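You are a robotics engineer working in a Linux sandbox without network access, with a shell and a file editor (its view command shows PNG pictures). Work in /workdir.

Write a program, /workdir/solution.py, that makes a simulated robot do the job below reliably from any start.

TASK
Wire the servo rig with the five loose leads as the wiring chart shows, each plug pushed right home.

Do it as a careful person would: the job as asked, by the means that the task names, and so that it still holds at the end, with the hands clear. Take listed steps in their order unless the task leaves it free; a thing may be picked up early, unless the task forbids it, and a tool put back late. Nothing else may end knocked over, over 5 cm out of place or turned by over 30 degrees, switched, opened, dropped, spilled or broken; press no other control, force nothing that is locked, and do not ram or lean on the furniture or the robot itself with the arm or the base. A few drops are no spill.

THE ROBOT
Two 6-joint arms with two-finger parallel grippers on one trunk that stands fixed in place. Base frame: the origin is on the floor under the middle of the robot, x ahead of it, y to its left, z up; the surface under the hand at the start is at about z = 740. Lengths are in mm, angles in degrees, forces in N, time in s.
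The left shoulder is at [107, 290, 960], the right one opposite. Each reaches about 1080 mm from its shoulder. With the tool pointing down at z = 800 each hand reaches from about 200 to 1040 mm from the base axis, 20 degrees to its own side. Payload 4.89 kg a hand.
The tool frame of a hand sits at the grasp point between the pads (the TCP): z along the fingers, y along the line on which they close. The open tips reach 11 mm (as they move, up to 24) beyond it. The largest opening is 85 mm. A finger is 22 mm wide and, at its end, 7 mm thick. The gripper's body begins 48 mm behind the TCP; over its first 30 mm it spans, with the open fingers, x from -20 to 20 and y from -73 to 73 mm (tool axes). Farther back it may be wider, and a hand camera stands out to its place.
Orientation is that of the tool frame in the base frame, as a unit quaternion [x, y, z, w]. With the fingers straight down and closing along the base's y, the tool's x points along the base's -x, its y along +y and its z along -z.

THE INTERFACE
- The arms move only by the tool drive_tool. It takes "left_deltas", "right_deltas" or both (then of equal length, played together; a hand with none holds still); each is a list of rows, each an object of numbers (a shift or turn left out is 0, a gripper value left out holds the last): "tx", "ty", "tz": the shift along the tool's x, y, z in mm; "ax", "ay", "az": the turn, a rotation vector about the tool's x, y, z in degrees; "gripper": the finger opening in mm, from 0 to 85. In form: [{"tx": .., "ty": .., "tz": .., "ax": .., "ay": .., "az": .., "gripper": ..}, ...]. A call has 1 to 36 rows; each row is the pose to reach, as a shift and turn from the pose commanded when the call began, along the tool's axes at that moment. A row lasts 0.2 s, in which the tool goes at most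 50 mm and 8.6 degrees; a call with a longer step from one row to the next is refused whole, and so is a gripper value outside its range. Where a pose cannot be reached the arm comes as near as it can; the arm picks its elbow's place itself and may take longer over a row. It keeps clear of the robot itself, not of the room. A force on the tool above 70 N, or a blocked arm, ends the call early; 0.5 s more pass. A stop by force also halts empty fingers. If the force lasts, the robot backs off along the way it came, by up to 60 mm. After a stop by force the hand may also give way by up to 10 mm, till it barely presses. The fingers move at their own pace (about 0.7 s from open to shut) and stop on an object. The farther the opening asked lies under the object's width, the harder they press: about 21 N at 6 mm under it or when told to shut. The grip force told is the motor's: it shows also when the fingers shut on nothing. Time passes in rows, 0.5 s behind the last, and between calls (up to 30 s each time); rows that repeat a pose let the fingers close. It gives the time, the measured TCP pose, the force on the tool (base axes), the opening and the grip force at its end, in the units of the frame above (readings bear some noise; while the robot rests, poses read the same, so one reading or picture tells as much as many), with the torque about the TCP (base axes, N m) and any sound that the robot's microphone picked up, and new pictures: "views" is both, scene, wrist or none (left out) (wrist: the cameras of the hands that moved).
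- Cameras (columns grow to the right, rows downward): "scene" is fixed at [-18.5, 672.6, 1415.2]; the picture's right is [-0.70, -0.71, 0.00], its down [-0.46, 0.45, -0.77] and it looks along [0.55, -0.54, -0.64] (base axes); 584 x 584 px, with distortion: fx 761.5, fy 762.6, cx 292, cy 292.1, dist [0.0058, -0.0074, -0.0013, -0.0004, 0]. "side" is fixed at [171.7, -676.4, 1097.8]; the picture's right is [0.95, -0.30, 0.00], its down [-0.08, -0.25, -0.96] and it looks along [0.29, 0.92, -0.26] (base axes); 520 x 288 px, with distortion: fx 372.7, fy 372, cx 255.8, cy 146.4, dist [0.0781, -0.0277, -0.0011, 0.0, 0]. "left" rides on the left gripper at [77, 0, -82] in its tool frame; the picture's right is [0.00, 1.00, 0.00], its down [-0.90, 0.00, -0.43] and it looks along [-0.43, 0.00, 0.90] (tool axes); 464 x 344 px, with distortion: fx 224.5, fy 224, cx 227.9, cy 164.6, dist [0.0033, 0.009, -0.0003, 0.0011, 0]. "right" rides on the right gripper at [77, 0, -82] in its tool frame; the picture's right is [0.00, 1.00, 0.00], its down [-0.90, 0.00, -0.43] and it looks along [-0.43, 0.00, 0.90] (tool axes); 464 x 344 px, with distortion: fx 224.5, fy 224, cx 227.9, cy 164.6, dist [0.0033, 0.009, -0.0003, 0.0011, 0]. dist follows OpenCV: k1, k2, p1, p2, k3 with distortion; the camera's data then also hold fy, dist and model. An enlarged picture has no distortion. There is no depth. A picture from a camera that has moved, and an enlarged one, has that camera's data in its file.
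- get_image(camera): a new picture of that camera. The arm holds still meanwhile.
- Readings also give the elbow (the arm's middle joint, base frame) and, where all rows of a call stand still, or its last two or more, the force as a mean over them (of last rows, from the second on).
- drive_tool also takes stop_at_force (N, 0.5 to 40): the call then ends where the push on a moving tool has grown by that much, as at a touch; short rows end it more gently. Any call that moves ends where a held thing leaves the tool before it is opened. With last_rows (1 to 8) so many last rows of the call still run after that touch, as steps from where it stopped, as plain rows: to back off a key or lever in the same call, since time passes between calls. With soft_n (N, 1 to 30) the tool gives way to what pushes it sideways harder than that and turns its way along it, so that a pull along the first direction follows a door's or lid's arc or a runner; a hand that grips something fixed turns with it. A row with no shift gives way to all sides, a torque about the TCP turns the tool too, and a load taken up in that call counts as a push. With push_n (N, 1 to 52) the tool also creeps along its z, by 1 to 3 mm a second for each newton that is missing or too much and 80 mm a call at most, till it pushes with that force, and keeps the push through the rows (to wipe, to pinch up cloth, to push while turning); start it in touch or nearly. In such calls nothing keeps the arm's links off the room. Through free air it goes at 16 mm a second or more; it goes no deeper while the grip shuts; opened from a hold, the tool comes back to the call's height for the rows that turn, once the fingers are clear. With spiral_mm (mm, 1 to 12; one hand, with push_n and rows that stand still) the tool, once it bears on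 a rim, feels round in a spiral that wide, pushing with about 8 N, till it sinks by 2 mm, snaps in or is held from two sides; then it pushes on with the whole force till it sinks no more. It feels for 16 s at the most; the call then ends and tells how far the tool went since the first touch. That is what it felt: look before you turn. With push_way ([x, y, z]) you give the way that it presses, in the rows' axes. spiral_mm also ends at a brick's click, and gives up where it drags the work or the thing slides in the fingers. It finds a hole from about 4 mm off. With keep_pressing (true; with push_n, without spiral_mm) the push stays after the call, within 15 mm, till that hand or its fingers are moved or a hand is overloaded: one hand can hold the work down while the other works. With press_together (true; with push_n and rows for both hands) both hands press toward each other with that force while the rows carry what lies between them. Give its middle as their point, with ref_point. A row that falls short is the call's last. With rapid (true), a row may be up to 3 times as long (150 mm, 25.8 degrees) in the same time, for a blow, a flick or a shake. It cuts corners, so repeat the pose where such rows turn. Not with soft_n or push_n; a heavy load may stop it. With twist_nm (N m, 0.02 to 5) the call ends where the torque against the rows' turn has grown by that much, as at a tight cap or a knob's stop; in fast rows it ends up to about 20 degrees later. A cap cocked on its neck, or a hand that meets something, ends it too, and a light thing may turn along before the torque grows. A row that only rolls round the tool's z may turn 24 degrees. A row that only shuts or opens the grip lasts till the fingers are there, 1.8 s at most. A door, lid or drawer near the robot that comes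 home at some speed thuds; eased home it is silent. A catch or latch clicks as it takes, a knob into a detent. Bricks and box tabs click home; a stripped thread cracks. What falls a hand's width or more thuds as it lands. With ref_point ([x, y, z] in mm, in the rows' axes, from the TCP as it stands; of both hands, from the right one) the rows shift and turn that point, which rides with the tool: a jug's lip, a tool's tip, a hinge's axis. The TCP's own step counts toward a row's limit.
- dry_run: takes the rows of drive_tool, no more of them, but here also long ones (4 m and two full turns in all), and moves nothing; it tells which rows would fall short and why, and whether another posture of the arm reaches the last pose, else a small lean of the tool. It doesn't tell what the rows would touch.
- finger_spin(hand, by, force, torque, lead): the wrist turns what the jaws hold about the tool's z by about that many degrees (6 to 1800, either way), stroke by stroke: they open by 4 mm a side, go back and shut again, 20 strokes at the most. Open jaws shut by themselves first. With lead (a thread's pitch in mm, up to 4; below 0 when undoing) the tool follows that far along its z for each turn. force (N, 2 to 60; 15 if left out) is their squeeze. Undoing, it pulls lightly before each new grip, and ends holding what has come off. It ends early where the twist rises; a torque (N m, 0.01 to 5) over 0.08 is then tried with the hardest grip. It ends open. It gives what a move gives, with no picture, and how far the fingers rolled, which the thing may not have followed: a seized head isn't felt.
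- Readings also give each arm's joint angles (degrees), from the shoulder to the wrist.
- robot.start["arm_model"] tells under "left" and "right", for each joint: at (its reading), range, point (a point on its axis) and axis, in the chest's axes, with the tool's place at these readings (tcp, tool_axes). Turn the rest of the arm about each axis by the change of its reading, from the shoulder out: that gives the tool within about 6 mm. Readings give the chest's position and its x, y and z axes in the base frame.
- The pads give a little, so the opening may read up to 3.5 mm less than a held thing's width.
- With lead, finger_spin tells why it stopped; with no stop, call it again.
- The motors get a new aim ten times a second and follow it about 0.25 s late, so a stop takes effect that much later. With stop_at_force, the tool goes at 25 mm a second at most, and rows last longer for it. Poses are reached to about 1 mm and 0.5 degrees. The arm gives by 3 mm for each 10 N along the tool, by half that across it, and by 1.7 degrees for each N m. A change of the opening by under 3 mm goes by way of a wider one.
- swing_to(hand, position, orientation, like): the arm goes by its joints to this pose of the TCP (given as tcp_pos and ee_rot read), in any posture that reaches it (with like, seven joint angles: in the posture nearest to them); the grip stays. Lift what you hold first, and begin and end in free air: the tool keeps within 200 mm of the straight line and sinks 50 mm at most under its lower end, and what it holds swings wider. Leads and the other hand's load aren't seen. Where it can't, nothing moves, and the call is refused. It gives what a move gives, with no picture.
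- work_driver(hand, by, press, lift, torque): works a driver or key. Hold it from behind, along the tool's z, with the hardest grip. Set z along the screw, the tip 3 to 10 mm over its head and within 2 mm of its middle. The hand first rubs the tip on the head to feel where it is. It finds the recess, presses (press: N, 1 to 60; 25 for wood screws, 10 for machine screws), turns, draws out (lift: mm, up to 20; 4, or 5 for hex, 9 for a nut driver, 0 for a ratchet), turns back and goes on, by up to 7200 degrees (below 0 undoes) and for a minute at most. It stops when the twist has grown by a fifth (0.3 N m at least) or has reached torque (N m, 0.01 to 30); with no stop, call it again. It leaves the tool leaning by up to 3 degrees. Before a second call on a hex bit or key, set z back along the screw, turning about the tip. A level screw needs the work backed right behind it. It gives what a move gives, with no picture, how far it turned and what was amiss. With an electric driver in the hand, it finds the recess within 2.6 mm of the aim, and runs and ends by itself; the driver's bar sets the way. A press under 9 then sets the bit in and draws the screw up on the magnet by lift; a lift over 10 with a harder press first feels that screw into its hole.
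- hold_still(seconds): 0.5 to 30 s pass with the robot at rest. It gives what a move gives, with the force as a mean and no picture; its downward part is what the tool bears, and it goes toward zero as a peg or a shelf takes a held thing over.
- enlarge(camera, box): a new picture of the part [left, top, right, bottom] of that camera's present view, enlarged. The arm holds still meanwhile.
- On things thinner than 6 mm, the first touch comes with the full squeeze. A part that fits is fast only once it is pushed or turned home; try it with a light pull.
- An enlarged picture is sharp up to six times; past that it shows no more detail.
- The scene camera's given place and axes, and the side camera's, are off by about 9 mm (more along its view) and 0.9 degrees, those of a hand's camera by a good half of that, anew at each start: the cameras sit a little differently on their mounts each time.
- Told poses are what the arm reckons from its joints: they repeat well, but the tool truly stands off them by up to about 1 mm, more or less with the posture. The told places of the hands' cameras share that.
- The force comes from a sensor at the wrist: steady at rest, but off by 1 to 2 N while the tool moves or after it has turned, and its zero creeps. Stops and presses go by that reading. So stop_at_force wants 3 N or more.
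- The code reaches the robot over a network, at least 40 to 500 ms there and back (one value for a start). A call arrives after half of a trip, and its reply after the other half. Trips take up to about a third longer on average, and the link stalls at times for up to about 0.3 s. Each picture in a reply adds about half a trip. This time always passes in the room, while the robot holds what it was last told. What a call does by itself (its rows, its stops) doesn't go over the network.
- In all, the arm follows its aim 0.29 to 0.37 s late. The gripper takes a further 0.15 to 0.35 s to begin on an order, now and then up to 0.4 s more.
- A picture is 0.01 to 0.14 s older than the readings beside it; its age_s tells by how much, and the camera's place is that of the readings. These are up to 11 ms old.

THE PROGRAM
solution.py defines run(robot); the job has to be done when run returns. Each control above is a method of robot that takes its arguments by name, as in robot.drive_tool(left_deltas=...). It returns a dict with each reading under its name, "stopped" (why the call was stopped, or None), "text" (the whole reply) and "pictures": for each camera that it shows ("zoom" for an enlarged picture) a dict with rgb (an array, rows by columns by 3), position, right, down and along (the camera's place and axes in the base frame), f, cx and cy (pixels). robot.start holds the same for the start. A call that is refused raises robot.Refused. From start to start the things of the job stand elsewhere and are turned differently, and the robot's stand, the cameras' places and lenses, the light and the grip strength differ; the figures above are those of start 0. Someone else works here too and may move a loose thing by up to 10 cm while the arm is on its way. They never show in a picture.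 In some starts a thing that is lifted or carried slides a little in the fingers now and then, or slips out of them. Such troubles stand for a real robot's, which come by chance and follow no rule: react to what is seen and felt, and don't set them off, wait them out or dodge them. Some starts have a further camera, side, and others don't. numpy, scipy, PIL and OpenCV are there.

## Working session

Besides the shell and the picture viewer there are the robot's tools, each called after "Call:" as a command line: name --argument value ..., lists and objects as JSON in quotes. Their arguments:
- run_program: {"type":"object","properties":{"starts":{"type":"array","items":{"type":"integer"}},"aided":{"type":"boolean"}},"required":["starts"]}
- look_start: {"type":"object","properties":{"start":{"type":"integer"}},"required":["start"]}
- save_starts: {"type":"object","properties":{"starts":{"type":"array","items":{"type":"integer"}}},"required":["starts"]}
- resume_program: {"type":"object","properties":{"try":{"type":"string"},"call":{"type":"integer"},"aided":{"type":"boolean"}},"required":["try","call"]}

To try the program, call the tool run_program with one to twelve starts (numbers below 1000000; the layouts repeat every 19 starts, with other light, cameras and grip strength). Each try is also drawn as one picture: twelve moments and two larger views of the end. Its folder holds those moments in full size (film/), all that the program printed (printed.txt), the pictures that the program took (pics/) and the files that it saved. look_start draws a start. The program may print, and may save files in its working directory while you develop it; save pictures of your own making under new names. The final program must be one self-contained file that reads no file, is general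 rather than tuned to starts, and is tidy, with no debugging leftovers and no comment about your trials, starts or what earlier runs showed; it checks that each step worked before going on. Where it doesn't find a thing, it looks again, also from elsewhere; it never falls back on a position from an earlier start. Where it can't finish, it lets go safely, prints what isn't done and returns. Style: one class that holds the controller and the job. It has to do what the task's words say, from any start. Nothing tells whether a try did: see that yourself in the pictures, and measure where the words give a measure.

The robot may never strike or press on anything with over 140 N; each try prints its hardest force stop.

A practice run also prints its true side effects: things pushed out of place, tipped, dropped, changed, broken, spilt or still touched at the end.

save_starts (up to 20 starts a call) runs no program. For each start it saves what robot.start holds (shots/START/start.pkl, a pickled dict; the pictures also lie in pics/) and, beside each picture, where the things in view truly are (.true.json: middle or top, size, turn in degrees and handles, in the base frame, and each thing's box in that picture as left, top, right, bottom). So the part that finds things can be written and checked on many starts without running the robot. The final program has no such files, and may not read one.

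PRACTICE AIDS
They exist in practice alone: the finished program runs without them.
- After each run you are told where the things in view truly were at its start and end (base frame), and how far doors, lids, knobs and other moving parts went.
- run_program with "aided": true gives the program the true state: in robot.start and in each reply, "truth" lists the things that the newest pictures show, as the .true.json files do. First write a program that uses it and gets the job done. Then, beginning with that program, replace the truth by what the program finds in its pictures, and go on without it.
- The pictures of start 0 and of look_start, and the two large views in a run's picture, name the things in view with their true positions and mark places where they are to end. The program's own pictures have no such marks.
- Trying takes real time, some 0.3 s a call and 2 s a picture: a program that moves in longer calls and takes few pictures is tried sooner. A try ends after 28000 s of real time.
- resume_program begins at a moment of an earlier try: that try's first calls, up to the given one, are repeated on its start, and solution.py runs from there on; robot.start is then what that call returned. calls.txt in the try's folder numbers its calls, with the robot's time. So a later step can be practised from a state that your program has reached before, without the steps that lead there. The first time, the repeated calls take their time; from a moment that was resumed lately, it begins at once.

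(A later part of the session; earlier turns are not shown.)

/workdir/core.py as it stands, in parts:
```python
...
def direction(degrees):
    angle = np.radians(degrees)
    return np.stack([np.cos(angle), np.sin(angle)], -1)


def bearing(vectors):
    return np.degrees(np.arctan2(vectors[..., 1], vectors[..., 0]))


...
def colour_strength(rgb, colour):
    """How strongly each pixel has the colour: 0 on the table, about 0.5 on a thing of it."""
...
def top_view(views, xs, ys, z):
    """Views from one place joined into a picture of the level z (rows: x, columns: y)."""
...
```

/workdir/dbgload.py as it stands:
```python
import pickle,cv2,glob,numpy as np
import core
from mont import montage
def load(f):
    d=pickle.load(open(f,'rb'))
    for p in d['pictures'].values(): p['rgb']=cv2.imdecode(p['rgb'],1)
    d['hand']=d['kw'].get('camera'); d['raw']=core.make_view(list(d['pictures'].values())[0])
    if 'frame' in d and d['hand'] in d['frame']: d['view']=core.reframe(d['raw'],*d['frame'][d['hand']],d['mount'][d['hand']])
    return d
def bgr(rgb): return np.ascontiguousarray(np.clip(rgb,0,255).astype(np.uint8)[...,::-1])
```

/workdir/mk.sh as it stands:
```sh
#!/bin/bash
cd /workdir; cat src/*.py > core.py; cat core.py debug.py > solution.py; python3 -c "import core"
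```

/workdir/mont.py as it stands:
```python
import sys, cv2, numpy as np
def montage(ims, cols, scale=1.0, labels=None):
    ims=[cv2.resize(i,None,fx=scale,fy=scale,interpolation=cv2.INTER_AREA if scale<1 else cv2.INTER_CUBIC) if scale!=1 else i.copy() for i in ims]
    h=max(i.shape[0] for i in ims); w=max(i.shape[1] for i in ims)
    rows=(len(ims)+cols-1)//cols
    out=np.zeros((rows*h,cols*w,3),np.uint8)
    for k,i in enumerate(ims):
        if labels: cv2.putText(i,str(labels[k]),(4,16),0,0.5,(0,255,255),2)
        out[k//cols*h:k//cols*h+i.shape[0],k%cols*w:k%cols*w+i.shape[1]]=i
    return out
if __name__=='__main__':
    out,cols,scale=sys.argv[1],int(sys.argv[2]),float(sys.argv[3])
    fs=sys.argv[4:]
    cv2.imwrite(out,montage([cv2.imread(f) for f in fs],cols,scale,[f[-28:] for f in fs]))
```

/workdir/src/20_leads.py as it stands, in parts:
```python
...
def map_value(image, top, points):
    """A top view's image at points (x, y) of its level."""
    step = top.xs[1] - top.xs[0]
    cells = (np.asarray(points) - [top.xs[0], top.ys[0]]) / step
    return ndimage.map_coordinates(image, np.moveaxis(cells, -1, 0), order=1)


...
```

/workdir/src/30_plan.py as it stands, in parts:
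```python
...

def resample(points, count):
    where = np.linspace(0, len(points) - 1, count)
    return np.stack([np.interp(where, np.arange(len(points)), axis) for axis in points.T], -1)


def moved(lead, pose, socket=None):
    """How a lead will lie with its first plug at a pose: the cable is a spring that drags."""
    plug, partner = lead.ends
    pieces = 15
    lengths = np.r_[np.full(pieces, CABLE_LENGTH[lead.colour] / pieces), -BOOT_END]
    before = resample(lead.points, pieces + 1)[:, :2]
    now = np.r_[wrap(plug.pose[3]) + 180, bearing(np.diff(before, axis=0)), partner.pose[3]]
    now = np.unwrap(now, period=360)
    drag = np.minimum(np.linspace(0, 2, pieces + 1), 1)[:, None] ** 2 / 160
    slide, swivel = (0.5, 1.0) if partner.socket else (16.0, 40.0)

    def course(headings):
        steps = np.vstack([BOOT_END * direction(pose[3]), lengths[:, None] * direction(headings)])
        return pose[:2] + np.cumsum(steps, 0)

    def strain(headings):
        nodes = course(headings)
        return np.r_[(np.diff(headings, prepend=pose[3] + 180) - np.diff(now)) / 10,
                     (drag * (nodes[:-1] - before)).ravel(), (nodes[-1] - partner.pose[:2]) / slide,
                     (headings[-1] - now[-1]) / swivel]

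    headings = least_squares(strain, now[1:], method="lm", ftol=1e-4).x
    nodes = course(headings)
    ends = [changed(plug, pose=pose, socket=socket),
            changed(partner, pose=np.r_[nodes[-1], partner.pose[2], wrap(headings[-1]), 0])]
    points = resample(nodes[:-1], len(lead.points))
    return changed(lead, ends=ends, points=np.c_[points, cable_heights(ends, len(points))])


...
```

Call:
run_program --starts '[0,5,16]' --aided true

```text
start 0: the program ran to its end; ended at 660 s after 327 calls; force stops 0; side effects: none; picture: runs/017_start0/film.png
truly, at the start (base frame, mm): yellow lead middle [371.0, 213.0, 743.0]; yellow plug middle [470.0, 282.0, 747.0], turned -82.0 degrees; yellow plug middle [485.0, 173.0, 747.0], turned -83.0 degrees; red lead middle [391.0, 393.0, 743.0]; red plug middle [491.0, 400.0, 747.0], turned -106.0 degrees; red plug middle [471.0, 332.0, 747.0], turned -106.0 degrees; blue lead middle [373.0, 142.0, 745.0]; blue plug middle [469.0, 123.0, 747.0], turned -124.0 degrees; blue plug middle [433.0, 62.0, 747.0], turned -121.0 degrees; blue lead middle [275.0, -11.0, 743.0]; blue plug middle [366.0, 29.0, 747.0], turned -87.0 degrees; blue plug middle [370.0, -41.0, 747.0], turned -87.0 degrees; blue lead middle [366.0, -130.0, 743.0]; blue plug middle [463.0, -106.0, 747.0], turned -97.0 degrees; blue plug middle [455.0, -176.0, 747.0], turned -97.0 degrees; rig stop button middle [598.0, 435.0, 813.0], slid to -0.0 (shut 0.0, open 5.0)
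truly, at the end (base frame, mm): yellow lead middle [449.0, 334.0, 755.0]; yellow plug middle [547.0, 435.0, 771.0], turned -90.0 degrees; yellow plug middle [547.0, 230.0, 770.0], turned -90.0 degrees; red lead middle [460.0, 261.0, 755.0]; red plug middle [547.0, 335.0, 770.0], turned -90.0 degrees; red plug middle [547.0, 185.0, 770.0], turned -90.0 degrees; blue lead middle [456.0, 87.0, 756.0]; blue plug middle [546.0, 140.0, 770.0], turned -90.0 degrees; blue plug middle [546.0, 34.0, 770.0], turned -90.0 degrees; blue lead middle [455.0, -45.0, 755.0]; blue plug middle [546.0, -4.0, 770.0], turned -90.0 degrees; blue plug middle [546.0, -86.0, 770.0], turned -90.0 degrees; blue lead middle [455.0, -165.0, 756.0]; blue plug middle [546.0, -124.0, 770.0], turned -90.0 degrees; blue plug middle [546.0, -206.0, 770.0], turned -90.0 degrees; rig stop button middle [598.0, 435.0, 813.0], slid to -0.0 (shut 0.0, open 5.0)
truly, parts that move: rig stop button slides from 0 (shut) to 5 (open) mm: -0 at the start, -0 to -0 on the way, -0 at the end
 (8.1, 'CONTROLLER STOP'), (8.4, 'SHOULDER IN')]
369 STOP  [-119.  258.   42.] grip 3 2.0 28 room 22.9 snag 0.0 
  hover [-0.5  0.3  0.   1.   0. ] 1.0
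  down [ 0.4 -0.2  0.7] [-0.6  0.  -0.4]
  width 16.0
  slide -0.3 [0.6 0.5 0.5]
  push -5.0 [-5.9 -0.   0.6] [-2.9 -0.9  3. ] 
  push 6.5 [ 0.8 -0.1  0.3] [-18.2   0.8   4.6] heard: snap
  check STOP 0.5
  ranked [(8.4, 'CONTROLLER STOP>'), (8.5, 'CONTROLLER STOP>'), (11.5, 'CONTROLLER POWER>')]
411 CONTROLLER STOP > [-77.  75. -43.] grip 3 2.0 28 room 15.7 snag 4.2 
  hover [-0.8  0.4  0.  -0.7  0. ] 1.0
  down [ 0.  -0.3  0.6] [ 0.3 -0.3 -0.2]
  width 16.0
  lay down at [-220.  295.    7.  -12.    0.]
  ranked [(1.8, 'CONTROLLER POWER'), (2.7, 'SHOULDER IN'), (2.9, 'CONTROLLER BUS')]
446 CONTROLLER POWER  [-160.  196.  -77.] grip 3 2.0 28 room 33.2 snag 0.0 
  hover [-0.9 -0.2  0.  -0.4  0. ] 1.0
  down [ 0.2 -0.  -0.4] [ 0.3 -0.   0. ]
  width 16.0
  slide -0.2 [-0.2 -0.7 -1.9]
  push -5.0 [-5.7  0.1  0.4] [-4.2 -1.3 -0.2] 
  push 6.5 [ 0.8 -0.3  0.2] [-18.9  -0.3   2.4] heard: snap
  check CONTROLLER POWER 0.4
  ranked [(1.2, 'CONTROLLER STOP'), (1.9, 'CONTROLLER BUS'), (2.0, 'SHOULDER IN')]
487 CONTROLLER STOP  [-213.  284.  -59.] grip 3 2.0 28 room 32.0 snag 0.0 
  hover [-0.7  0.3  0.  -0.4  0. ] 1.0
  down [0.6 0.4 0.2] [-0.4  0.6  0. ]
  width 16.0
  slide 0.3 [-0.  -0.4 -1.4]
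  push -5.0 [-6.3 -0.1  0.1] [-5.4 -0.4  0.1] 
  push 6.5 [ 0.3 -0.2 -0.1] [-20.6   0.7   2. ] heard: snap
  check CONTROLLER STOP 0.8
  ranked [(1.2, 'CONTROLLER BUS'), (1.4, 'SHOULDER IN')]
530 CONTROLLER BUS  [-89.  23. -35.] grip 3 2.0 28 room 32.1 snag 0.0 
  hover [-1.2  0.2  0.  -0.4  0. ] 1.0
  down [ 0.1  0.4 -0.4] [-0.4 -0.1  0. ]
  width 16.0
  slide -0.2 [0.6 0.4 0.7]
  push -3.0 [-5.2  0.5  0. ] [-6.5  1.7  0.5] 
  push 6.5 [0.4 0.2 0.3] [-17.    0.6   3.7] heard: snap
  check CONTROLLER BUS 0.7
  ranked [(0.0, 'SHOULDER IN')]
576 SHOULDER IN  [-122.  -42.  -47.] grip 3 2.0 28 room 33.7 snag 0.0 
  hover [-1.2  0.7  0.  -0.1  0. ] 1.0
  down [ 0.1  0.1 -0.2] [-0.1 -0.4  0.4]
  width 16.0
  slide -0.5 [1.1 0.2 1.2]
  push -3.0 [-4.8  0.5 -0.1] [-5.  -1.5  2.9] 
  push 6.5 [0.8 0.6 0.4] [-15.6  -1.8   5.2] heard: snap
  check SHOULDER IN 0.5
  check STOP 1.0
  check CONTROLLER STOP 0.3
  check BATTERY POWER 0.3
  check CONTROLLER POWER 0.3
  check CONTROLLER BUS 0.6
  check SHOULDER IN 0.7
  check SHOULDER OUT 0.8
  check ELBOW IN 0.9
  check ELBOW OUT 0.5
  check WRIST IN 0.8
The rig is wired as the chart shows.

start 5: the program ran to its end; ended at 662 s after 351 calls; force stops 0; side effects: none; picture: runs/017_start5/film.png
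truly, at the start (base frame, mm): yellow lead middle [312.0, 143.0, 743.0]; yellow plug middle [427.0, 179.0, 747.0], turned -100.0 degrees; yellow plug middle [408.0, 70.0, 747.0], turned -100.0 degrees; red lead middle [363.0, 248.0, 743.0]; red plug middle [444.0, 307.0, 747.0], turned -74.0 degrees; red plug middle [463.0, 239.0, 747.0], turned -74.0 degrees; blue lead middle [390.0, 12.0, 743.0]; blue plug middle [487.0, 34.0, 747.0], turned -98.0 degrees; blue plug middle [477.0, -36.0, 747.0], turned -98.0 degrees; blue lead middle [379.0, -147.0, 743.0]; blue plug middle [478.0, -139.0, 747.0], turned -106.0 degrees; blue plug middle [459.0, -206.0, 747.0], turned -106.0 degrees; blue lead middle [299.0, -186.0, 744.0]; blue plug middle [394.0, -153.0, 747.0], turned -92.0 degrees; blue plug middle [389.0, -224.0, 747.0], turned -91.0 degrees; rig stop button middle [548.0, 335.0, 813.0], slid to -0.0 (shut 0.0, open 5.0)
truly, at the end (base frame, mm): yellow lead middle [399.0, 231.0, 754.0]; yellow plug middle [497.0, 335.0, 770.0], turned -90.0 degrees; yellow plug middle [497.0, 130.0, 770.0], turned -90.0 degrees; red lead middle [409.0, 161.0, 758.0]; red plug middle [497.0, 235.0, 770.0], turned -90.0 degrees; red plug middle [497.0, 85.0, 770.0], turned -90.0 degrees; blue lead middle [406.0, -13.0, 756.0]; blue plug middle [496.0, 40.0, 770.0], turned -90.0 degrees; blue plug middle [496.0, -66.0, 770.0], turned -90.0 degrees; blue lead middle [405.0, -145.0, 756.0]; blue plug middle [496.0, -104.0, 770.0], turned -90.0 degrees; blue plug middle [496.0, -186.0, 770.0], turned -90.0 degrees; blue lead middle [405.0, -265.0, 756.0]; blue plug middle [496.0, -224.0, 770.0], turned -90.0 degrees; blue plug middle [496.0, -306.0, 770.0], turned -90.0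 degrees; rig stop button middle [548.0, 335.0, 813.0], slid to -0.0 (shut 0.0, open 5.0)
truly, parts that move: rig stop button slides from 0 (shut) to 5 (open) mm: -0 at the start, -0 to -0 on the way, -0 at the end
7, 'WRIST IN')]
397 CONTROLLER BUS  [-190.   32.   42.] grip 3 2.0 28 room 30.8 snag 0.0 
  hover [-1.2  0.2  0.   0.2  0. ] 1.0
  down [ 0.4  0.4 -0.1] [-0.4 -0.2  0. ]
  width 16.0
  slide 0.3 [-0.1  0.5 -0.4]
  push -3.0 [-5.3  0.4  0.5] [-7.5  0.1  1.7] 
  push 6.5 [0.2 0.7 0.5] [-21.   -1.1   5.8] heard: snap
  check CONTROLLER BUS 0.3
  ranked [(4.3, 'SHOULDER IN'), (5.1, 'WRIST IN'), (5.2, 'SHOULDER OUT')]
440 SHOULDER IN  [-80. -49. -29.] grip 3 2.0 28 room 30.8 snag 0.0 
  hover [-0.4 -0.6  0.  -0.   0. ] 1.0
  down [-0.2  0.3 -0.2] [ 0.5  0.1 -0.2]
  width 16.0
  slide 0.1 [ 0.5 -0.7  0. ]
  push -3.0 [-5.1  0.6 -0.4] [-6.9 -0.2  1.6] 
  push 6.5 [ 0.6  0.7 -0.2] [-18.   -1.4   3.3] heard: snap
  check SHOULDER IN 0.4
  ranked [(4.3, 'SHOULDER OUT'), (4.6, 'WRIST IN'), (5.7, 'ELBOW IN>')]
478 SHOULDER OUT  [ -30. -139.  -15.] grip 3 2.0 28 room 6.2 snag 0.0 
  hover [-0.2 -0.4  0.  -0.8  0. ] 1.0
  down [-0.5 -0.2 -0. ] [-0.  -0.1  0.2]
  width 16.0
  slide -0.2 [ 0.3 -0.3  0.2]
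  push -3.0 [-5.2  0.4 -0.1] [-6.2 -0.3  1.7] 
  push 6.5 [ 0.7  0.1 -0.1] [-17.5   0.1   4.3] heard: snap
  check SHOULDER OUT 0.5
  ranked [(2.6, 'WRIST IN'), (3.0, 'ELBOW IN'), (27.7, 'ELBOW OUT')]
513 WRIST IN  [-149. -228.   28.] grip 3 2.0 28 room 32.5 snag 0.0 
  hover [ 0.3 -0.4  0.   0.4  0. ] 1.0
  down [-0.1  0.3  0.2] [0.2 0.2 0.1]
  width 16.0
  slide 0.2 [ 0.   0.5 -0.2]
  push -3.0 [-5.3  0.3 -0.2] [-6.8  0.7  1.1] 
  push 6.5 [0.4 0.4 0.1] [-20.2  -0.4   5.6] heard: snap
  check WRIST IN 0.3
  ranked [(1.7, 'ELBOW IN'), (10.3, 'ELBOW OUT')]
550 ELBOW IN  [ -49. -206.  -15.] grip 3 2.0 28 room 25.3 snag 0.0 
  hover [-0.7 -0.7  0.  -1.   0. ] 1.0
  down [0.2 0.1 0.1] [-0.2 -0.2 -0.1]
  width 16.0
  slide 0.5 [-0.1 -0.1 -0.1]
  push -3.0 [-5.   0.2  0.1] [-7.6  1.1  1.5] 
  push 6.5 [0.5 0.4 0.2] [-20.6   0.1   5.4] heard: snap
  check ELBOW IN 0.5
  ranked [(0.5, 'ELBOW OUT')]
584 ELBOW OUT  [-203. -168.   91.] grip 3 2.0 28 room 19.7 snag 0.0 
  hover [-0.1  1.   0.   0.4  0. ] 1.0
  down [ 0.2  0.2 -0.3] [ 0.4 -0.5  0. ]
  width 16.0
  slide 0.5 [0.3 0.1 0.2]
  push -3.0 [-5.1  0.4  0.1] [-8.   0.6  2.3] 
  push 6.5 [0.2 0.6 0. ] [-20.4   2.4   5.4] heard: snap
  check ELBOW OUT 0.5
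  check STOP 0.9
  check CONTROLLER STOP 0.6
  check BATTERY POWER 0.5
  check CONTROLLER POWER 0.3
  check CONTROLLER BUS 0.3
  check SHOULDER IN 0.5
  check SHOULDER OUT 0.2
  check ELBOW IN 0.4
  check ELBOW OUT 0.3
  check WRIST IN 0.6
The rig is wired as the chart shows.

start 16: the program ran to its end; ended at 2032 s after 1017 calls; force stops 0; side effects: none; picture: runs/017_start16/film.png
truly, at the start (base frame, mm): yellow lead middle [348.0, 106.0, 744.0]; yellow plug middle [448.0, 182.0, 747.0], turned -85.0 degrees; yellow plug middle [458.0, 72.0, 747.0], turned -85.0 degrees; red lead middle [356.0, 362.0, 743.0]; red plug middle [449.0, 399.0, 747.0], turned -89.0 degrees; red plug middle [451.0, 329.0, 747.0], turned -89.0 degrees; blue lead middle [252.0, 128.0, 743.0]; blue plug middle [340.0, 174.0, 747.0], turned -83.0 degrees; blue plug middle [349.0, 105.0, 747.0], turned -83.0 degrees; blue lead middle [231.0, -103.0, 743.0]; blue plug middle [298.0, -30.0, 747.0], turned -63.0 degrees; blue plug middle [330.0, -93.0, 747.0], turned -63.0 degrees; blue lead middle [244.0, -221.0, 743.0]; blue plug middle [334.0, -179.0, 747.0], turned -85.0 degrees; blue plug middle [340.0, -248.0, 747.0], turned -85.0 degrees; rig stop button middle [548.0, 385.0, 813.0], slid to -0.0 (shut 0.0, open 5.0)
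truly, at the end (base frame, mm): yellow lead middle [288.0, 359.0, 748.0]; yellow plug middle [273.0, 350.0, 747.0], turned -8.0 degrees; yellow plug middle [317.0, 335.0, 755.0], turned -179.0 degrees; red lead middle [411.0, 209.0, 754.0]; red plug middle [497.0, 285.0, 770.0], turned -90.0 degrees; red plug middle [497.0, 135.0, 770.0], turned -90.0 degrees; blue lead middle [406.0, 34.0, 755.0]; blue plug middle [496.0, 90.0, 770.0], turned -90.0 degrees; blue plug middle [496.0, -16.0, 770.0], turned -90.0 degrees; blue lead middle [405.0, -102.0, 755.0]; blue plug middle [496.0, -54.0, 770.0], turned -90.0 degrees; blue plug middle [496.0, -136.0, 770.0], turned -90.0 degrees; blue lead middle [406.0, -221.0, 755.0]; blue plug middle [496.0, -174.0, 770.0], turned -91.0 degrees; blue plug middle [496.0, -256.0, 770.0], turned -90.0 degrees; rig stop button middle [548.0, 385.0, 813.0], slid to -0.0 (shut 0.0, open 5.0)
truly, parts that move: rig stop button slides from 0 (shut) to 5 (open) mm: -0 at the start, -0 to -0 on the way, -0 at the end
240. -180.    0.] 96 to [-225. -218.] -15
  down [-0.1 -0.  -0.3] [ 0.5  0.4 -0.2]
  width 3.2
survey: yellow margin 999 [419]
survey: yellow margin 999 [485]
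survey: yellow margin 999 [339]
survey: yellow margin 999 [442]
  ranked [(18.1, 'ELBOW IN>'), (20.9, 'CONTROLLER BUS'), (21.5, 'SHOULDER OUT')]
1772 ELBOW IN > [ -13. -186.    0.] grip 3 2.0 22 room 5.0 snag 0.5 
  hover [3.1 0.4 0.  0.2 0. ] 1.0
  down [-0.2 -0.4 -0.1] [-0.1 -0.1 -0.1]
  width 16.0
  lay down at [-195. -252.    7.  -23.    0.]
  check ELBOW IN inf
survey: yellow margin 999 [403]
survey: yellow margin 999 [498]
survey: yellow margin 999 [355]
survey: yellow margin 999 [426]
  ranked [(17.2, 'CONTROLLER BUS'), (19.1, 'ELBOW IN>'), (19.1, 'STOP>')]
1833 CONTROLLER BUS  [-179.   51.   72.] grip 3 2.0 28 room 31.2 snag 0.0 
  hover [-0.7  0.1  0.  -0.4  0. ] 1.0
  down [-0.1  0.3 -0.3] [-0.2  0.1  0.8]
  width 16.0
  slide 0.5 [-1.   4.5  3.3]
  push -3.0 [-5.9  0.4 -0.1] [-7.9  3.3  4.4] 
  push 6.5 [0.  0.7 0. ] [-22.8   1.3   6.5] heard: snap
  check CONTROLLER BUS 1.3
survey: yellow margin 999 [419]
survey: yellow margin 999 [469]
survey: yellow margin 999 [130]
survey: yellow margin 999 [431]
  ranked [(14.6, 'SHOULDER OUT'), (16.5, 'SHOULDER IN>'), (16.5, 'SHOULDER IN>')]
1892 SHOULDER OUT  [-224. -160.  -14.] grip 3 2.0 28 room 29.7 snag 0.0 
  hover [-0.2  0.9  0.  -0.1  0. ] 1.0
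  down [ 0.5  0.5 -0.1] [-0.3 -0.2  0.2]
  width 16.0
  slide 1.0 [ 0.4 -1.7 -1.1]
  push -3.0 [-5.4 -0.1  0.4] [-6.8 -0.9  0.8] 
  push 6.5 [0.2 0.3 0.1] [-20.6  -1.5   3.9] heard: snap
  check SHOULDER OUT 1.0
survey: yellow margin 999 [408]
survey: yellow margin 999 [464]
survey: yellow margin 999 [352]
survey: yellow margin 999 [420]
  ranked [(14.0, 'STOP>'), (15.8, 'ELBOW IN'), (18.1, 'ELBOW IN>')]
1949 STOP > [-237.  299.   81.] grip 3 2.0 28 room 4.3 snag 0.0 NOT FREE
  pull 5 [-240.  258.    0.] 98 to [-202.  166.] 7
  width 16.0
survey: yellow margin 999 [391]
survey: yellow margin 999 [473]
survey: yellow margin 999 [267]
survey: yellow margin 999 [424]
  ranked [(10.2, 'ELBOW IN'), (12.5, 'ELBOW IN>'), (12.5, 'ELBOW IN>')]
1991 ELBOW IN  [-172. -261.  -75.] grip 3 5.2 28 room 33.1 snag 0.0 
  hover [-0.6  0.6  0.  -0.5  0. ] 1.0
  down [0.3 0.1 0.1] [ 0.4  0.1 -0.4]
  width 16.0
  slide 0.5 [ 0.9 -4.6 -2.5]
  push -3.0 [-5.   0.4 -0.1] [-5.8 -4.3 -0.9] 
  push 6.5 [0.5 0.3 0.2] [-19.3  -3.4   2.7] heard: snap
  check ELBOW IN 0.6
Not done: no plug is home in STOP, CONTROLLER STOP, ELBOW IN.
```

```bash
cd /workdir && grep -v "^  push\|^  down\|^  hover" runs/017_start16/printed.txt | head -150
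```

```text
  ranked [(14.5, 'CONTROLLER POWER>'), (14.5, 'CONTROLLER POWER>'), (15.8, 'STOP>')]
51 CONTROLLER POWER > [-59. 279.   2.] grip 3 2.0 28 room 30.1 snag 0.0 
  width 16.0
  lay down at [-195.  309.    7.  -12.    0.]
  ranked [(12.2, 'ELBOW OUT'), (12.3, 'WRIST IN'), (12.6, 'ELBOW IN')]
88 ELBOW OUT  [-174. -229.    4.] grip 3 2.0 28 room 30.8 snag 0.0 
  width 16.0
  slide 0.3 [0.1 0.5 0. ]
  check ELBOW OUT 0.6
  ranked [(10.9, 'WRIST IN'), (11.8, 'SHOULDER OUT'), (12.1, 'STOP')]
133 WRIST IN  [-156. -320.  -70.] grip 3 2.0 28 room 30.1 snag 0.0 
  width 16.0
  slide -0.0 [ 1.2 -4.2 -2.6]
  check WRIST IN 0.4
  ranked [(11.4, 'ELBOW IN'), (11.6, 'SHOULDER OUT'), (11.8, 'STOP')]
179 ELBOW IN  [-180. -143.   26.] grip 3 2.0 28 room 30.1 snag 0.0 
  width 16.0
  slide 0.4 [-0.9  1.3  1. ]
  check ELBOW IN 0.6
survey: blue margin 20 [28, 13, 15]
  ranked [(17.0, 'ELBOW OUT>'), (18.4, 'WRIST IN>'), (19.6, 'ELBOW OUT>')]
221 ELBOW OUT > [ -13. -224.    0.] grip 3 2.0 22 room 5.0 snag 0.7 
  width 16.0
  lay down at [-220. -266.    7.   12.    0.]
  check ELBOW OUT inf
  ranked [(10.9, 'SHOULDER OUT'), (11.9, 'ELBOW OUT'), (12.3, 'STOP')]
263 SHOULDER OUT  [-202.  -71.   90.] grip 3 2.0 28 room 31.4 snag 0.0 
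  width 16.0
  slide 0.7 [-1.3  5.   2.7]
  check SHOULDER OUT 1.1
  ranked [(11.2, 'STOP'), (11.5, 'BATTERY POWER'), (11.5, 'ELBOW OUT')]
306 STOP  [-62. 131.   5.] grip 3 2.0 28 room 29.9 snag 2.0 
  width 16.0
  slide 0.3 [-0.6 -0.4 -0.4]
  check STOP 0.8
  ranked [(17.1, 'CONTROLLER STOP>'), (18.8, 'CONTROLLER STOP>'), (18.9, 'CONTROLLER STOP>')]
350 CONTROLLER STOP > [-67.  38. -52.] grip 3 2.0 28 room 22.7 snag 0.0 
  width 16.0
  lay down at [-70. 175.   7. -45.   0.]
  ranked [(12.4, 'CONTROLLER BUS>'), (14.9, 'CONTROLLER BUS>'), (15.5, 'ELBOW OUT')]
382 CONTROLLER BUS > [-166.  133.    7.] grip 8 5.2 22 room 2.4 snag 0.0 
  width 16.0
  lay down at [-220.  169.    7.   12.    0.]
  ranked [(6.5, 'SHOULDER IN'), (6.8, 'ELBOW OUT'), (7.1, 'CONTROLLER STOP')]
420 SHOULDER IN  [-150.  124.   28.] grip 3 2.0 28 room 30.9 snag 0.0 
  width 16.0
  slide 0.2 [-0.2  1.6  0.3]
  check SHOULDER IN 0.9
  ranked [(4.5, 'CONTROLLER BUS'), (4.9, 'CONTROLLER STOP'), (5.5, 'ELBOW OUT')]
456 CONTROLLER BUS  [-189.  128.   95.] grip 3 2.0 28 room 33.2 snag 0.0 
  width 16.0
  slide 0.2 [-1.2  4.7  3. ]
  check CONTROLLER BUS 0.9
  ranked [(3.5, 'CONTROLLER STOP'), (4.5, 'BATTERY POWER'), (4.5, 'ELBOW OUT')]
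496 CONTROLLER STOP  [-62. 170. -13.] grip 3 2.0 28 room 33.7 snag 0.0 
  width 16.0
  slide 0.1 [ 0.5  0.9 -0.5]
  check CONTROLLER STOP 0.4
  ranked [(3.3, 'BATTERY POWER'), (3.7, 'ELBOW OUT'), (20.5, 'CONTROLLER POWER')]
536 BATTERY POWER  [-111.  356.  -26.] grip 3 2.0 28 room 20.8 snag 0.0 
  width 16.0
  slide -0.1 [ 1.   1.5 -0.5]
  check BATTERY POWER 0.5
  ranked [(1.4, 'CONTROLLER POWER'), (2.4, 'ELBOW OUT')]
573 CONTROLLER POWER  [-203.  216. -103.] grip 3 2.0 28 room 19.4 snag 0.0 
  width 16.0
  slide -1.6 [ 3.9  4.1 -1.9]
  lay down at [-170.   75.    7.  -45.    0.]
  ranked [(7.4, 'CONTROLLER STOP>'), (7.4, 'CONTROLLER STOP>'), (10.3, 'STOP>')]
613 CONTROLLER STOP > [-13. 130.   0.] grip 3 2.0 28 room 5.0 snag 0.8 
  width 16.0
  lay down at [-195.  295.    7.  -12.    0.]
  check CONTROLLER STOP inf
  ranked [(8.9, 'CONTROLLER STOP>'), (9.1, 'ELBOW OUT'), (9.3, 'CONTROLLER POWER')]
650 CONTROLLER STOP > [-151.  345.  112.] grip 3 2.0 28 room 18.7 snag 3.4 
  width 16.0
  lay down at [-195.  295.    7.  -12.    0.]
  ranked [(9.1, 'CONTROLLER STOP>'), (14.3, 'ELBOW OUT'), (16.6, 'STOP>')]
680 CONTROLLER STOP > [-138.  309.  158.] grip 3 5.2 28 room 13.0 snag 1.6 NOT FREE
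  pull 21 [-92. 223.   0.] 73 to [-62.  97.] 36
  width 3.2
survey: yellow margin 999 [135]
survey: yellow margin 999 [166]
survey: blue margin 999 [1169, 22, 23]
survey: yellow margin 999 [116]
survey: yellow margin 999 [142]
  ranked [(13.3, 'ELBOW OUT'), (15.7, 'CONTROLLER POWER>'), (15.7, 'CONTROLLER POWER')]
742 ELBOW OUT  [-209. -260.   52.] grip 3 2.0 28 room 31.9 snag 0.0 
  width 16.0
  slide 0.9 [-0.8  2.9  2.1]
  check ELBOW OUT 0.7
survey: yellow margin 999 [128]
survey: yellow margin 999 [157]
survey: yellow margin 999 [119]
survey: yellow margin 999 [140]
  ranked [(15.7, 'CONTROLLER POWER>'), (15.7, 'CONTROLLER POWER>'), (15.8, 'CONTROLLER POWER>')]
807 CONTROLLER POWER > [-139.   98.  -67.] grip 3 2.0 28 room 30.5 snag 0.0 
  width 16.0
  lay down at [-195.  195.    7.  -12.    0.]
survey: yellow margin 999 [134]
survey: yellow margin 999 [172]
survey: yellow margin 999 [121]
survey: yellow margin 999 [140]
  ranked [(16.1, 'CONTROLLER STOP'), (16.3, 'CONTROLLER POWER'), (16.7, 'WRIST IN>')]
864 CONTROLLER STOP  [-94. 206. 106.] grip 3 2.0 28 room -11.7 snag 0.5 NOT FREE
  pull 32 [-70. 293.   0.] 67 to [-130.  441.] 32
  width 2.9
  check STOP inf
survey: yellow margin 999 [605]
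survey: yellow margin 999 [64]
  ranked [(9.1, 'CONTROLLER STOP>'), (9.2, 'CONTROLLER STOP>'), (9.4, 'CONTROLLER STOP>')]
909 CONTROLLER STOP > [-110.  243. -147.] grip 3 2.0 28 room 19.3 snag 0.5 NOT FREE
  pull 12 [-65. 293.   0.] -68 to [-162.  420.] -6
  width 16.0
survey: yellow margin 999 [128]
survey: yellow margin 999 [64]
  ranked [(10.1, 'CONTROLLER STOP>'), (10.3, 'CONTROLLER STOP>'), (10.4, 'CONTROLLER STOP>')]
937 CONTROLLER STOP > [-116.  243. -148.] grip 3 2.0 28 room 23.7 snag 0.5 NOT FREE
  pull 13 [-68. 297.   0.] -63 to [-141.  439.] -20
  width 15.7
survey: yellow margin 999 [131]
survey: yellow margin 999 [65]
  ranked [(11.0, 'CONTROLLER STOP>'), (11.2, 'CONTROLLER STOP>'), (11.4, 'CONTROLLER STOP>')]
965 CONTROLLER STOP > [-119.  243. -147.] grip 3 2.0 28 room 26.8 snag 0.5 NOT FREE
  pull 28 [-141.  346.    0.] -64 to [-199.  462.] -7
  width 3.5
survey: yellow margin 999 [69]
  ranked [(6.3, 'STOP>'), (6.7, 'STOP>'), (7.5, 'CONTROLLER POWER')]
995 STOP > [-117.  469.  -27.] grip 3 2.0 28 room 31.9 snag 0.0 
  width 16.0
  lay down at [-195.  368.    7.   23.    0.]
survey: yellow margin 999 [214]
survey: yellow margin 999 [219]
survey: yellow 1 plugs
survey: yellow margin 999 [175]
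  ranked [(7.9, 'CONTROLLER POWER'), (9.4, 'STOP>'), (10.2, 'STOP>')]
1047 CONTROLLER POWER  [-176.  181.  -51.] grip 3 2.0 28 room 31.7 snag 2.0 
  width 16.0
  slide -0.3 [ 1.9  2.2 -0.8]
  check CONTROLLER POWER 0.1
survey: yellow margin 999 [65]
  ranked [(12.4, 'STOP>'), (14.8, 'BATTERY POWER>'), (14.8, 'BATTERY POWER>')]
1084 STOP > [-205.  381.   29.] grip 3 2.0 28 room 29.7 snag 0.0 
survey: yellow margin 999 [83]
survey: yellow margin 999 [72]
  ranked [(9.2, 'BATTERY POWER>'), (9.3, 'BATTERY POWER>'), (9.7, 'STOP>')]
1106 BATTERY POWER > [-13. 235.   0.] grip 3 2.0 28 room 5.0 snag 0.5 
  width 16.0
  lay down at [-195.  125.    7.   12.    0.]
  check BATTERY POWER inf
```

```bash
cd /workdir && cat sv.py && ls runs/017_start16 | head -50 && grep -v "^  push\|^  down\|^  hover\|^  width\|^  slide\|^  check" runs/017_start0/printed.txt | head -60
```

```text
"""montage of the surveys of a run: sv.py run [first last] [scale]"""
from dbgload import *
from core import *
import sys
d=sys.argv[1]
fs=sorted(glob.glob(d+'/p*_survey.pkl'))
prs=list(zip(fs[::2],fs[1::2]))
sel=eval(sys.argv[2]) if len(sys.argv)>2 else range(len(prs))
scale=float(sys.argv[3]) if len(sys.argv)>3 else 0.6
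y0,y1=(float(sys.argv[4]),float(sys.argv[5])) if len(sys.argv)>5 else (-440,440)
ims=[];lab=[]
for k in sel:
    if k>=len(prs): break
    ds=[load(f) for f in prs[k]]
    st=min(1,1/scale)
    top=top_view([x['view'] for x in ds],np.arange(-300,50.,st),np.arange(y0,y1,st),4.0)
    ims.append(bgr(top.rgb)[::-1,::-1]); lab.append(f"{k} {prs[k][0][-15:-11]} t{ds[0]['reading']['clock']:.0f}")
sc=min(scale,1)
cv2.imwrite('v/a.png',montage(ims,max(1,int(1650//(ims[0].shape[1]*sc))),sc,lab))
calls.txt
film
film.png
p003_calibrate.pkl
p005_calibrate.pkl
p007_calibrate.pkl
p009_calibrate.pkl
p011_calibrate.pkl
p013_calibrate.pkl
p015_calibrate.pkl
p017_calibrate.pkl
p020_calibrate.pkl
p022_calibrate.pkl
p024_calibrate.pkl
p026_calibrate.pkl
p028_calibrate.pkl
p030_calibrate.pkl
p032_calibrate.pkl
p034_calibrate.pkl
p036_survey.pkl
p037_survey.pkl
p039_hover.pkl
p052_survey.pkl
p053_survey.pkl
p056_hover.pkl
p060_seen_in_hand.pkl
p065_seen_in_hand.pkl
p072_check_socket.pkl
p074_survey.pkl
p075_survey.pkl
p077_hover.pkl
p082_seen_in_hand.pkl
p088_seen_in_hand.pkl
p095_check_socket.pkl
p097_survey.pkl
p098_survey.pkl
p1004_seen_in_hand.pkl
p1009_seen_in_hand.pkl
p100_hover.pkl
p1016_check_socket.pkl
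p105_seen_in_hand.pkl
p111_seen_in_hand.pkl
p118_check_socket.pkl
p120_survey.pkl
p121_survey.pkl
p123_hover.pkl
p137_survey.pkl
p138_survey.pkl
p140_check_socket.pkl
p142_hover.pkl
  ranked [(9.0, 'CONTROLLER POWER>'), (9.2, 'CONTROLLER POWER>'), (12.4, 'STOP>')]
60 CONTROLLER POWER > [-88. 232. -16.] grip 3 2.0 28 room 14.2 snag 0.0 
  lay down at [-220.  211.    7.  -26.    0.]
  ranked [(6.7, 'WRIST IN'), (6.9, 'ELBOW OUT'), (7.3, 'BATTERY POWER')]
101 WRIST IN  [-103. -277.   -7.] grip 3 2.0 28 room 29.4 snag 0.0 
  ranked [(7.7, 'ELBOW OUT'), (8.8, 'BATTERY POWER'), (9.3, 'BATTERY POWER>')]
150 ELBOW OUT  [ -87. -206.   33.] grip 3 2.0 28 room 33.1 snag 0.0 
  ranked [(6.4, 'ELBOW IN'), (6.9, 'BATTERY POWER'), (7.9, 'BATTERY POWER>')]
195 ELBOW IN  [-189. -142.    3.] grip 3 2.0 28 room 31.4 snag 0.0 
  ranked [(5.4, 'SHOULDER OUT'), (6.0, 'BATTERY POWER'), (6.8, 'BATTERY POWER>')]
238 SHOULDER OUT  [-180.  -59.   80.] grip 3 2.0 28 room 22.9 snag 0.0 
  ranked [(5.1, 'BATTERY POWER'), (6.7, 'BATTERY POWER>'), (6.7, 'BATTERY POWER>')]
282 BATTERY POWER  [-104.  296.  -22.] grip 3 2.0 28 room 28.9 snag 0.0 
  ranked [(8.6, 'STOP>'), (10.7, 'BATTERY POWER>'), (11.0, 'BATTERY POWER>')]
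329 STOP > [-89. 182.   9.] grip 3 2.0 28 room 31.0 snag 2.0 
  lay down at [-120.  257.    7.   45.    0.]
  ranked [(4.4, 'STOP'), (8.1, 'CONTROLLER STOP'), (8.4, 'SHOULDER IN')]
369 STOP  [-119.  258.   42.] grip 3 2.0 28 room 22.9 snag 0.0 
  ranked [(8.4, 'CONTROLLER STOP>'), (8.5, 'CONTROLLER STOP>'), (11.5, 'CONTROLLER POWER>')]
411 CONTROLLER STOP > [-77.  75. -43.] grip 3 2.0 28 room 15.7 snag 4.2 
  lay down at [-220.  295.    7.  -12.    0.]
  ranked [(1.8, 'CONTROLLER POWER'), (2.7, 'SHOULDER IN'), (2.9, 'CONTROLLER BUS')]
446 CONTROLLER POWER  [-160.  196.  -77.] grip 3 2.0 28 room 33.2 snag 0.0 
  ranked [(1.2, 'CONTROLLER STOP'), (1.9, 'CONTROLLER BUS'), (2.0, 'SHOULDER IN')]
487 CONTROLLER STOP  [-213.  284.  -59.] grip 3 2.0 28 room 32.0 snag 0.0 
  ranked [(1.2, 'CONTROLLER BUS'), (1.4, 'SHOULDER IN')]
530 CONTROLLER BUS  [-89.  23. -35.] grip 3 2.0 28 room 32.1 snag 0.0 
  ranked [(0.0, 'SHOULDER IN')]
576 SHOULDER IN  [-122.  -42.  -47.] grip 3 2.0 28 room 33.7 snag 0.0 
The rig is wired as the chart shows.
```

```bash
cd /workdir && sed -i 's/fs=sorted(glob.glob(d+.\/p\*_survey.pkl.))/fs=sorted(glob.glob(d+"\/p*_survey.pkl"),key=lambda f:int(f.split("\/p")[-1].split("_")[0]))/' sv.py && export OMP_NUM_THREADS=1 && python3 sv.py runs/017_start16 "range(0,20)" 0.46
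```

```text
(no output)
```

View /workdir/v/a.png

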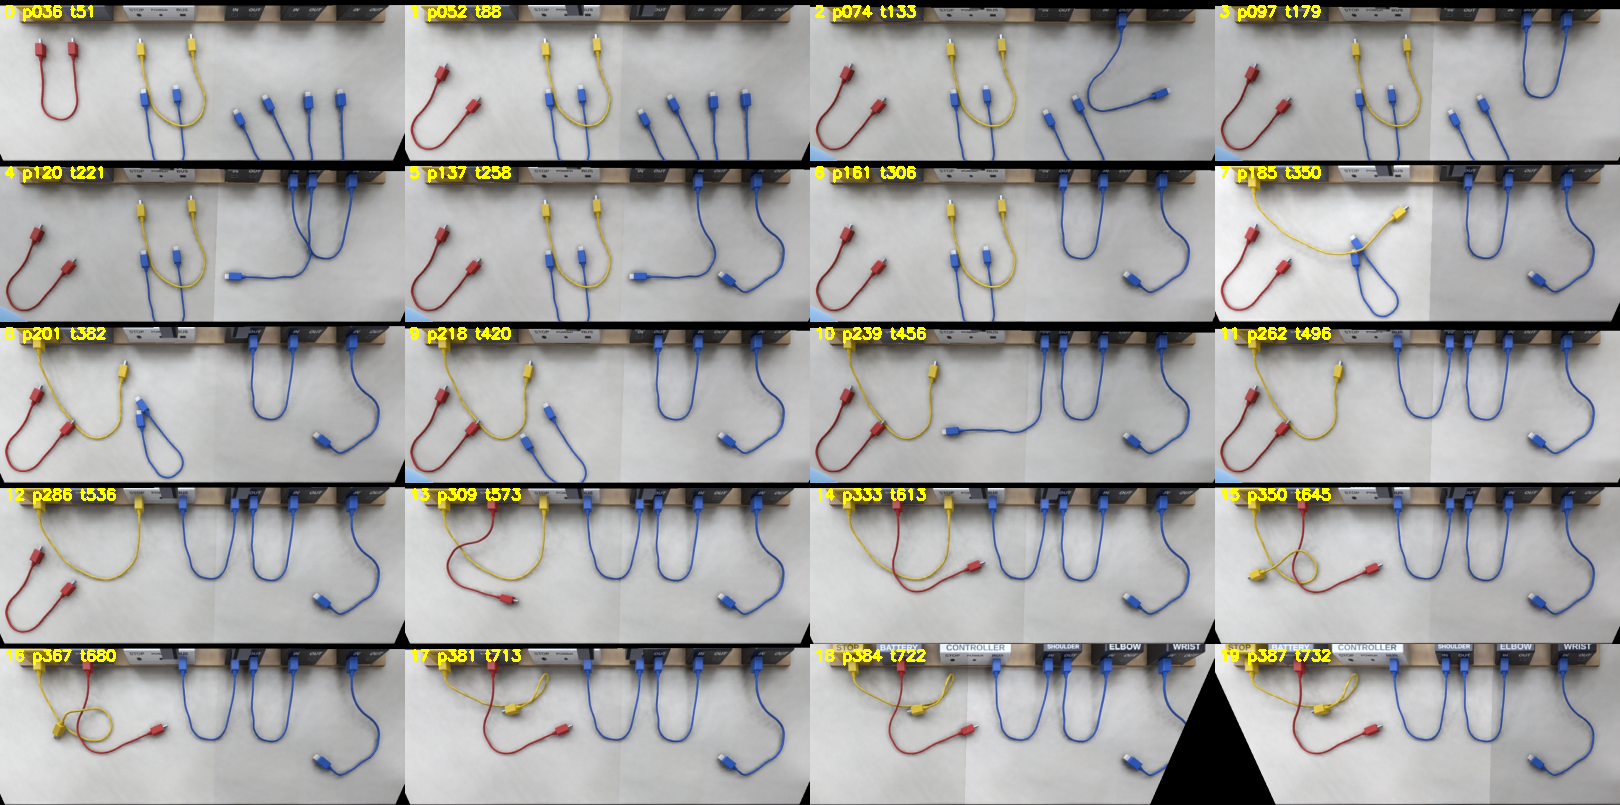

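```bash
cd /workdir && export OMP_NUM_THREADS=1 && cat dbgload.py && ls -la --time-style=full-iso runs/017_start*/printed.txt && cat > t10.py <<'E'
from dbgload import *
from core import *
def pairs(d):
    fs=sorted(glob.glob(d+"/p*_survey.pkl"),key=lambda f:int(f.split("/p")[-1].split("_")[0]))
    return list(zip(fs[::2],fs[1::2]))
ims=[]
for d,k,x,y in [('017_start16',4,-150,-205),('017_start16',14,-150,215),('017_start16',15,-100,240),('017_start5',0,-180,-150),('017_start16',8,-150,133),('017_start0',0,-180,100)]:
    ds=[load(f) for f in pairs('runs/'+d)[k]]
    print(ds[0]['view'].rgb.shape)
    top=top_view([v['view'] for v in ds],np.arange(x-50,x+50.,.2),np.arange(y-50,y+50.,.2),4.0)
    ims.append(bgr(top.rgb)[::-1,::-1])
cv2.imwrite('v/a.png',montage(ims,3,1,[str(i) for i in range(6)]))
E
python3 t10.py
```

```text
import pickle,cv2,glob,numpy as np
import core
from mont import montage
def load(f):
    d=pickle.load(open(f,'rb'))
    for p in d['pictures'].values(): p['rgb']=cv2.imdecode(p['rgb'],1)
    d['hand']=d['kw'].get('camera'); d['raw']=core.make_view(list(d['pictures'].values())[0])
    if 'frame' in d and d['hand'] in d['frame']: d['view']=core.reframe(d['raw'],*d['frame'][d['hand']],d['mount'][d['hand']])
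    return d
def bgr(rgb): return np.ascontiguousarray(np.clip(rgb,0,255).astype(np.uint8)[...,::-1])
-rw-r--r-- 1 agent agent  5081 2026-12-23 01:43:14.266341570 +0000 runs/017_start0/printed.txt
-rw-r--r-- 1 agent agent 17409 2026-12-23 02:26:34.057845025 +0000 runs/017_start16/printed.txt
-rw-r--r-- 1 agent agent  5301 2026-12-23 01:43:50.209960165 +0000 runs/017_start5/printed.txt
(348, 464, 3)
(348, 464, 3)
(348, 464, 3)
(348, 464, 3)
(348, 464, 3)
(348, 464, 3)
```

View /workdir/v/a.png

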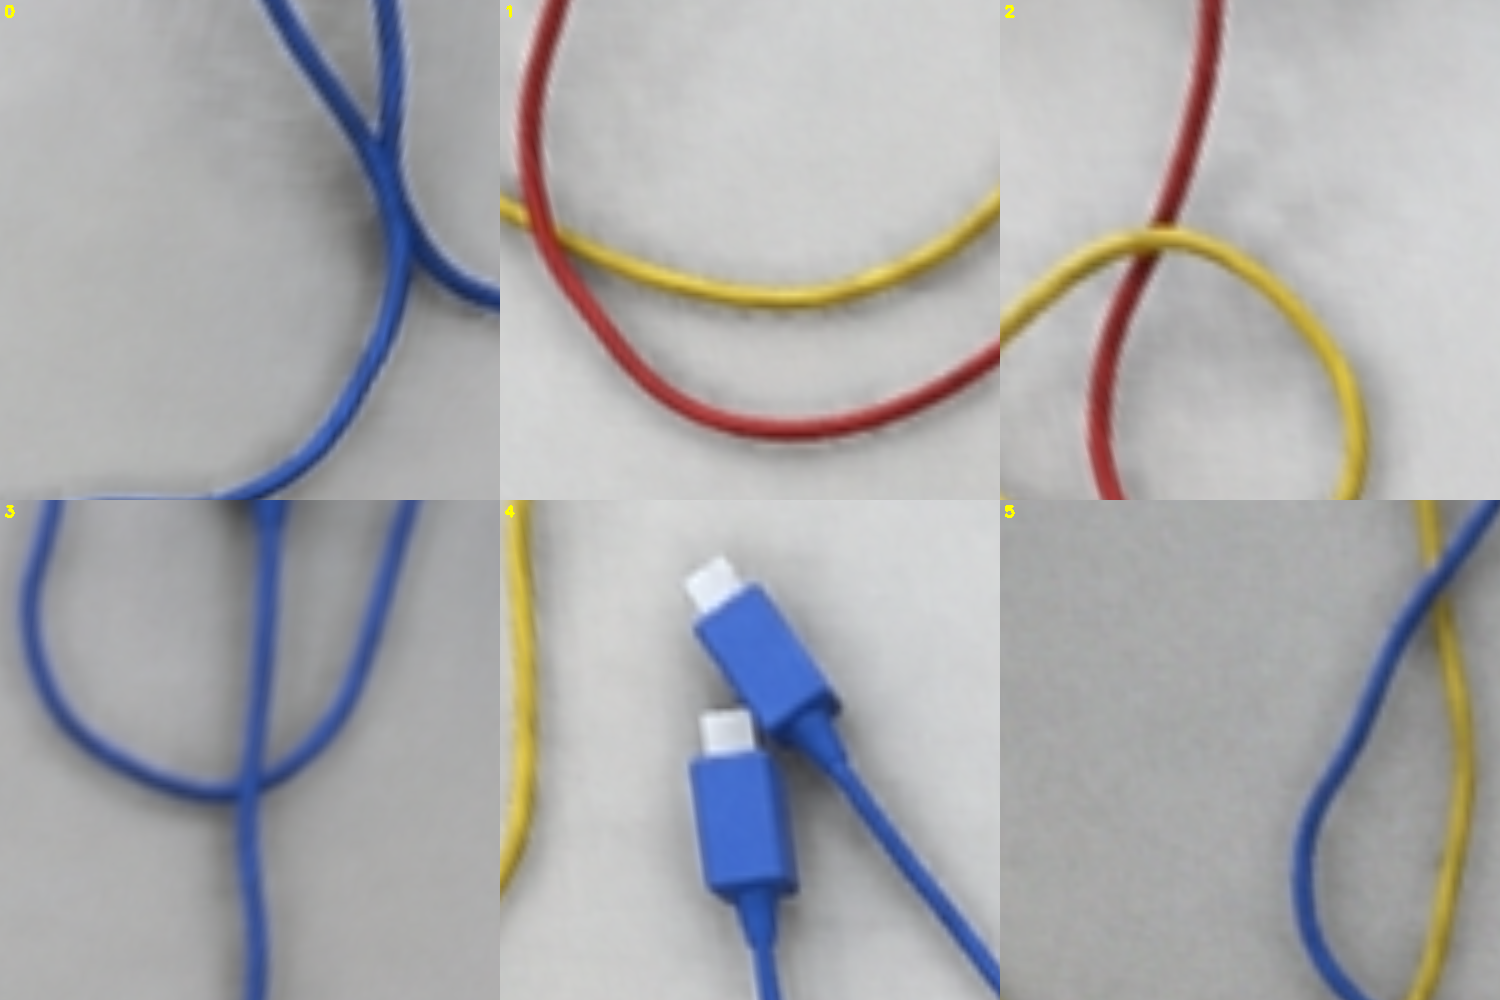

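```bash
cd /workdir && export OMP_NUM_THREADS=1 && cp -r src src_017 && cat t7.py && cat >> src/20_leads.py <<'E'


def resample(points, count):
    where = np.linspace(0, len(points) - 1, count)
    return np.stack([np.interp(where, np.arange(len(points)), axis) for axis in points.T], -1)


def cable_glow(top, lead):
    """How vivid a cable is at each point of its course: 1, but less where it is hidden or shaded."""
    vivid = colour_strength(top.rgb, lead.colour) * (top.rgb.max(-1) + 25)
    fine = resample(lead.course, 4 * len(lead.course))
    across = direction(bearing(np.gradient(fine, axis=0)) + 90)
    seen = np.max([map_value(vivid, top, fine + shift * across) for shift in (-0.8, 0, 0.8)], 0)
    glow = seen / np.maximum(ndimage.percentile_filter(seen, 70, 41), 20)
    return ndimage.minimum_filter(glow, 9)[2::4]
E
python3 - <<'E'
s=open('src/30_plan.py').read()
a=s.index('def resample('); b=s.index('def moved(')
s=s[:a]+s[b:]
open('src/30_plan.py','w').write(s)
E
./mk.sh
```

```text
"""show tracing on one survey: t7.py run k [colour]"""
from cache import *
import core
np.set_printoptions(suppress=True,precision=1)
ims=[]
for arg in sys.argv[1:]:
    d,k=arg.split(':'); ds=[load(f) for f in surveys(d)[int(k)]]
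    top=top_view([x['view'] for x in ds],np.arange(-400.,30),np.arange(-520.,520),4.0)
    masks={c:colour_mask(top.rgb,c)*(top.xs[:,None]<-2) for c in TIP_LENGTH}
    S=1.5; im=cv2.resize(bgr(top.rgb),None,fx=S,fy=S,interpolation=cv2.INTER_CUBIC)
    for c,m in masks.items():
        P=[SimpleNamespace(colour=c,pose=home_pose(s),socket=s) for s,cc in ds[0]['seated'].items() if cc==c]
        print(c,'out',[round(shortfall(top,m,p.pose),1) for p in P])
        P=[p for p in P if shortfall(top,m,p.pose)<6]
        n=6 if c=='blue' else 2
        P+=[SimpleNamespace(colour=c,pose=p,socket=None) for p in find_plugs(top,m,n-len(P),P)]
        for p in P:
            a=project(top,p.pose[:3])*S; b=project(top,p.pose[:3]+np.r_[20*direction(p.pose[3]),0])*S; cv2.line(im,tuple(a.astype(int)),tuple(b.astype(int)),(0,255,0),1)
        leads,mg=trace_leads(top,masks,c,P,[]) if len(P)==n else ([],0)
        print(c,len(P),'margin',round(mg,1),[(round(l.cost,1),4*len(l.course)-4,round(l.turn)) for l in leads])
        for l,col in zip(leads,[(255,255,255),(0,255,255),(255,0,255)]):
            cv2.polylines(im,[((l.course[:,::-1]-[top.ys[0],top.xs[0]])*S).round().astype(np.int32)],False,col,1)
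    ims.append(im[::-1,::-1][:int(360*S)])
cv2.imwrite('v/a.png',montage(ims,1))
```

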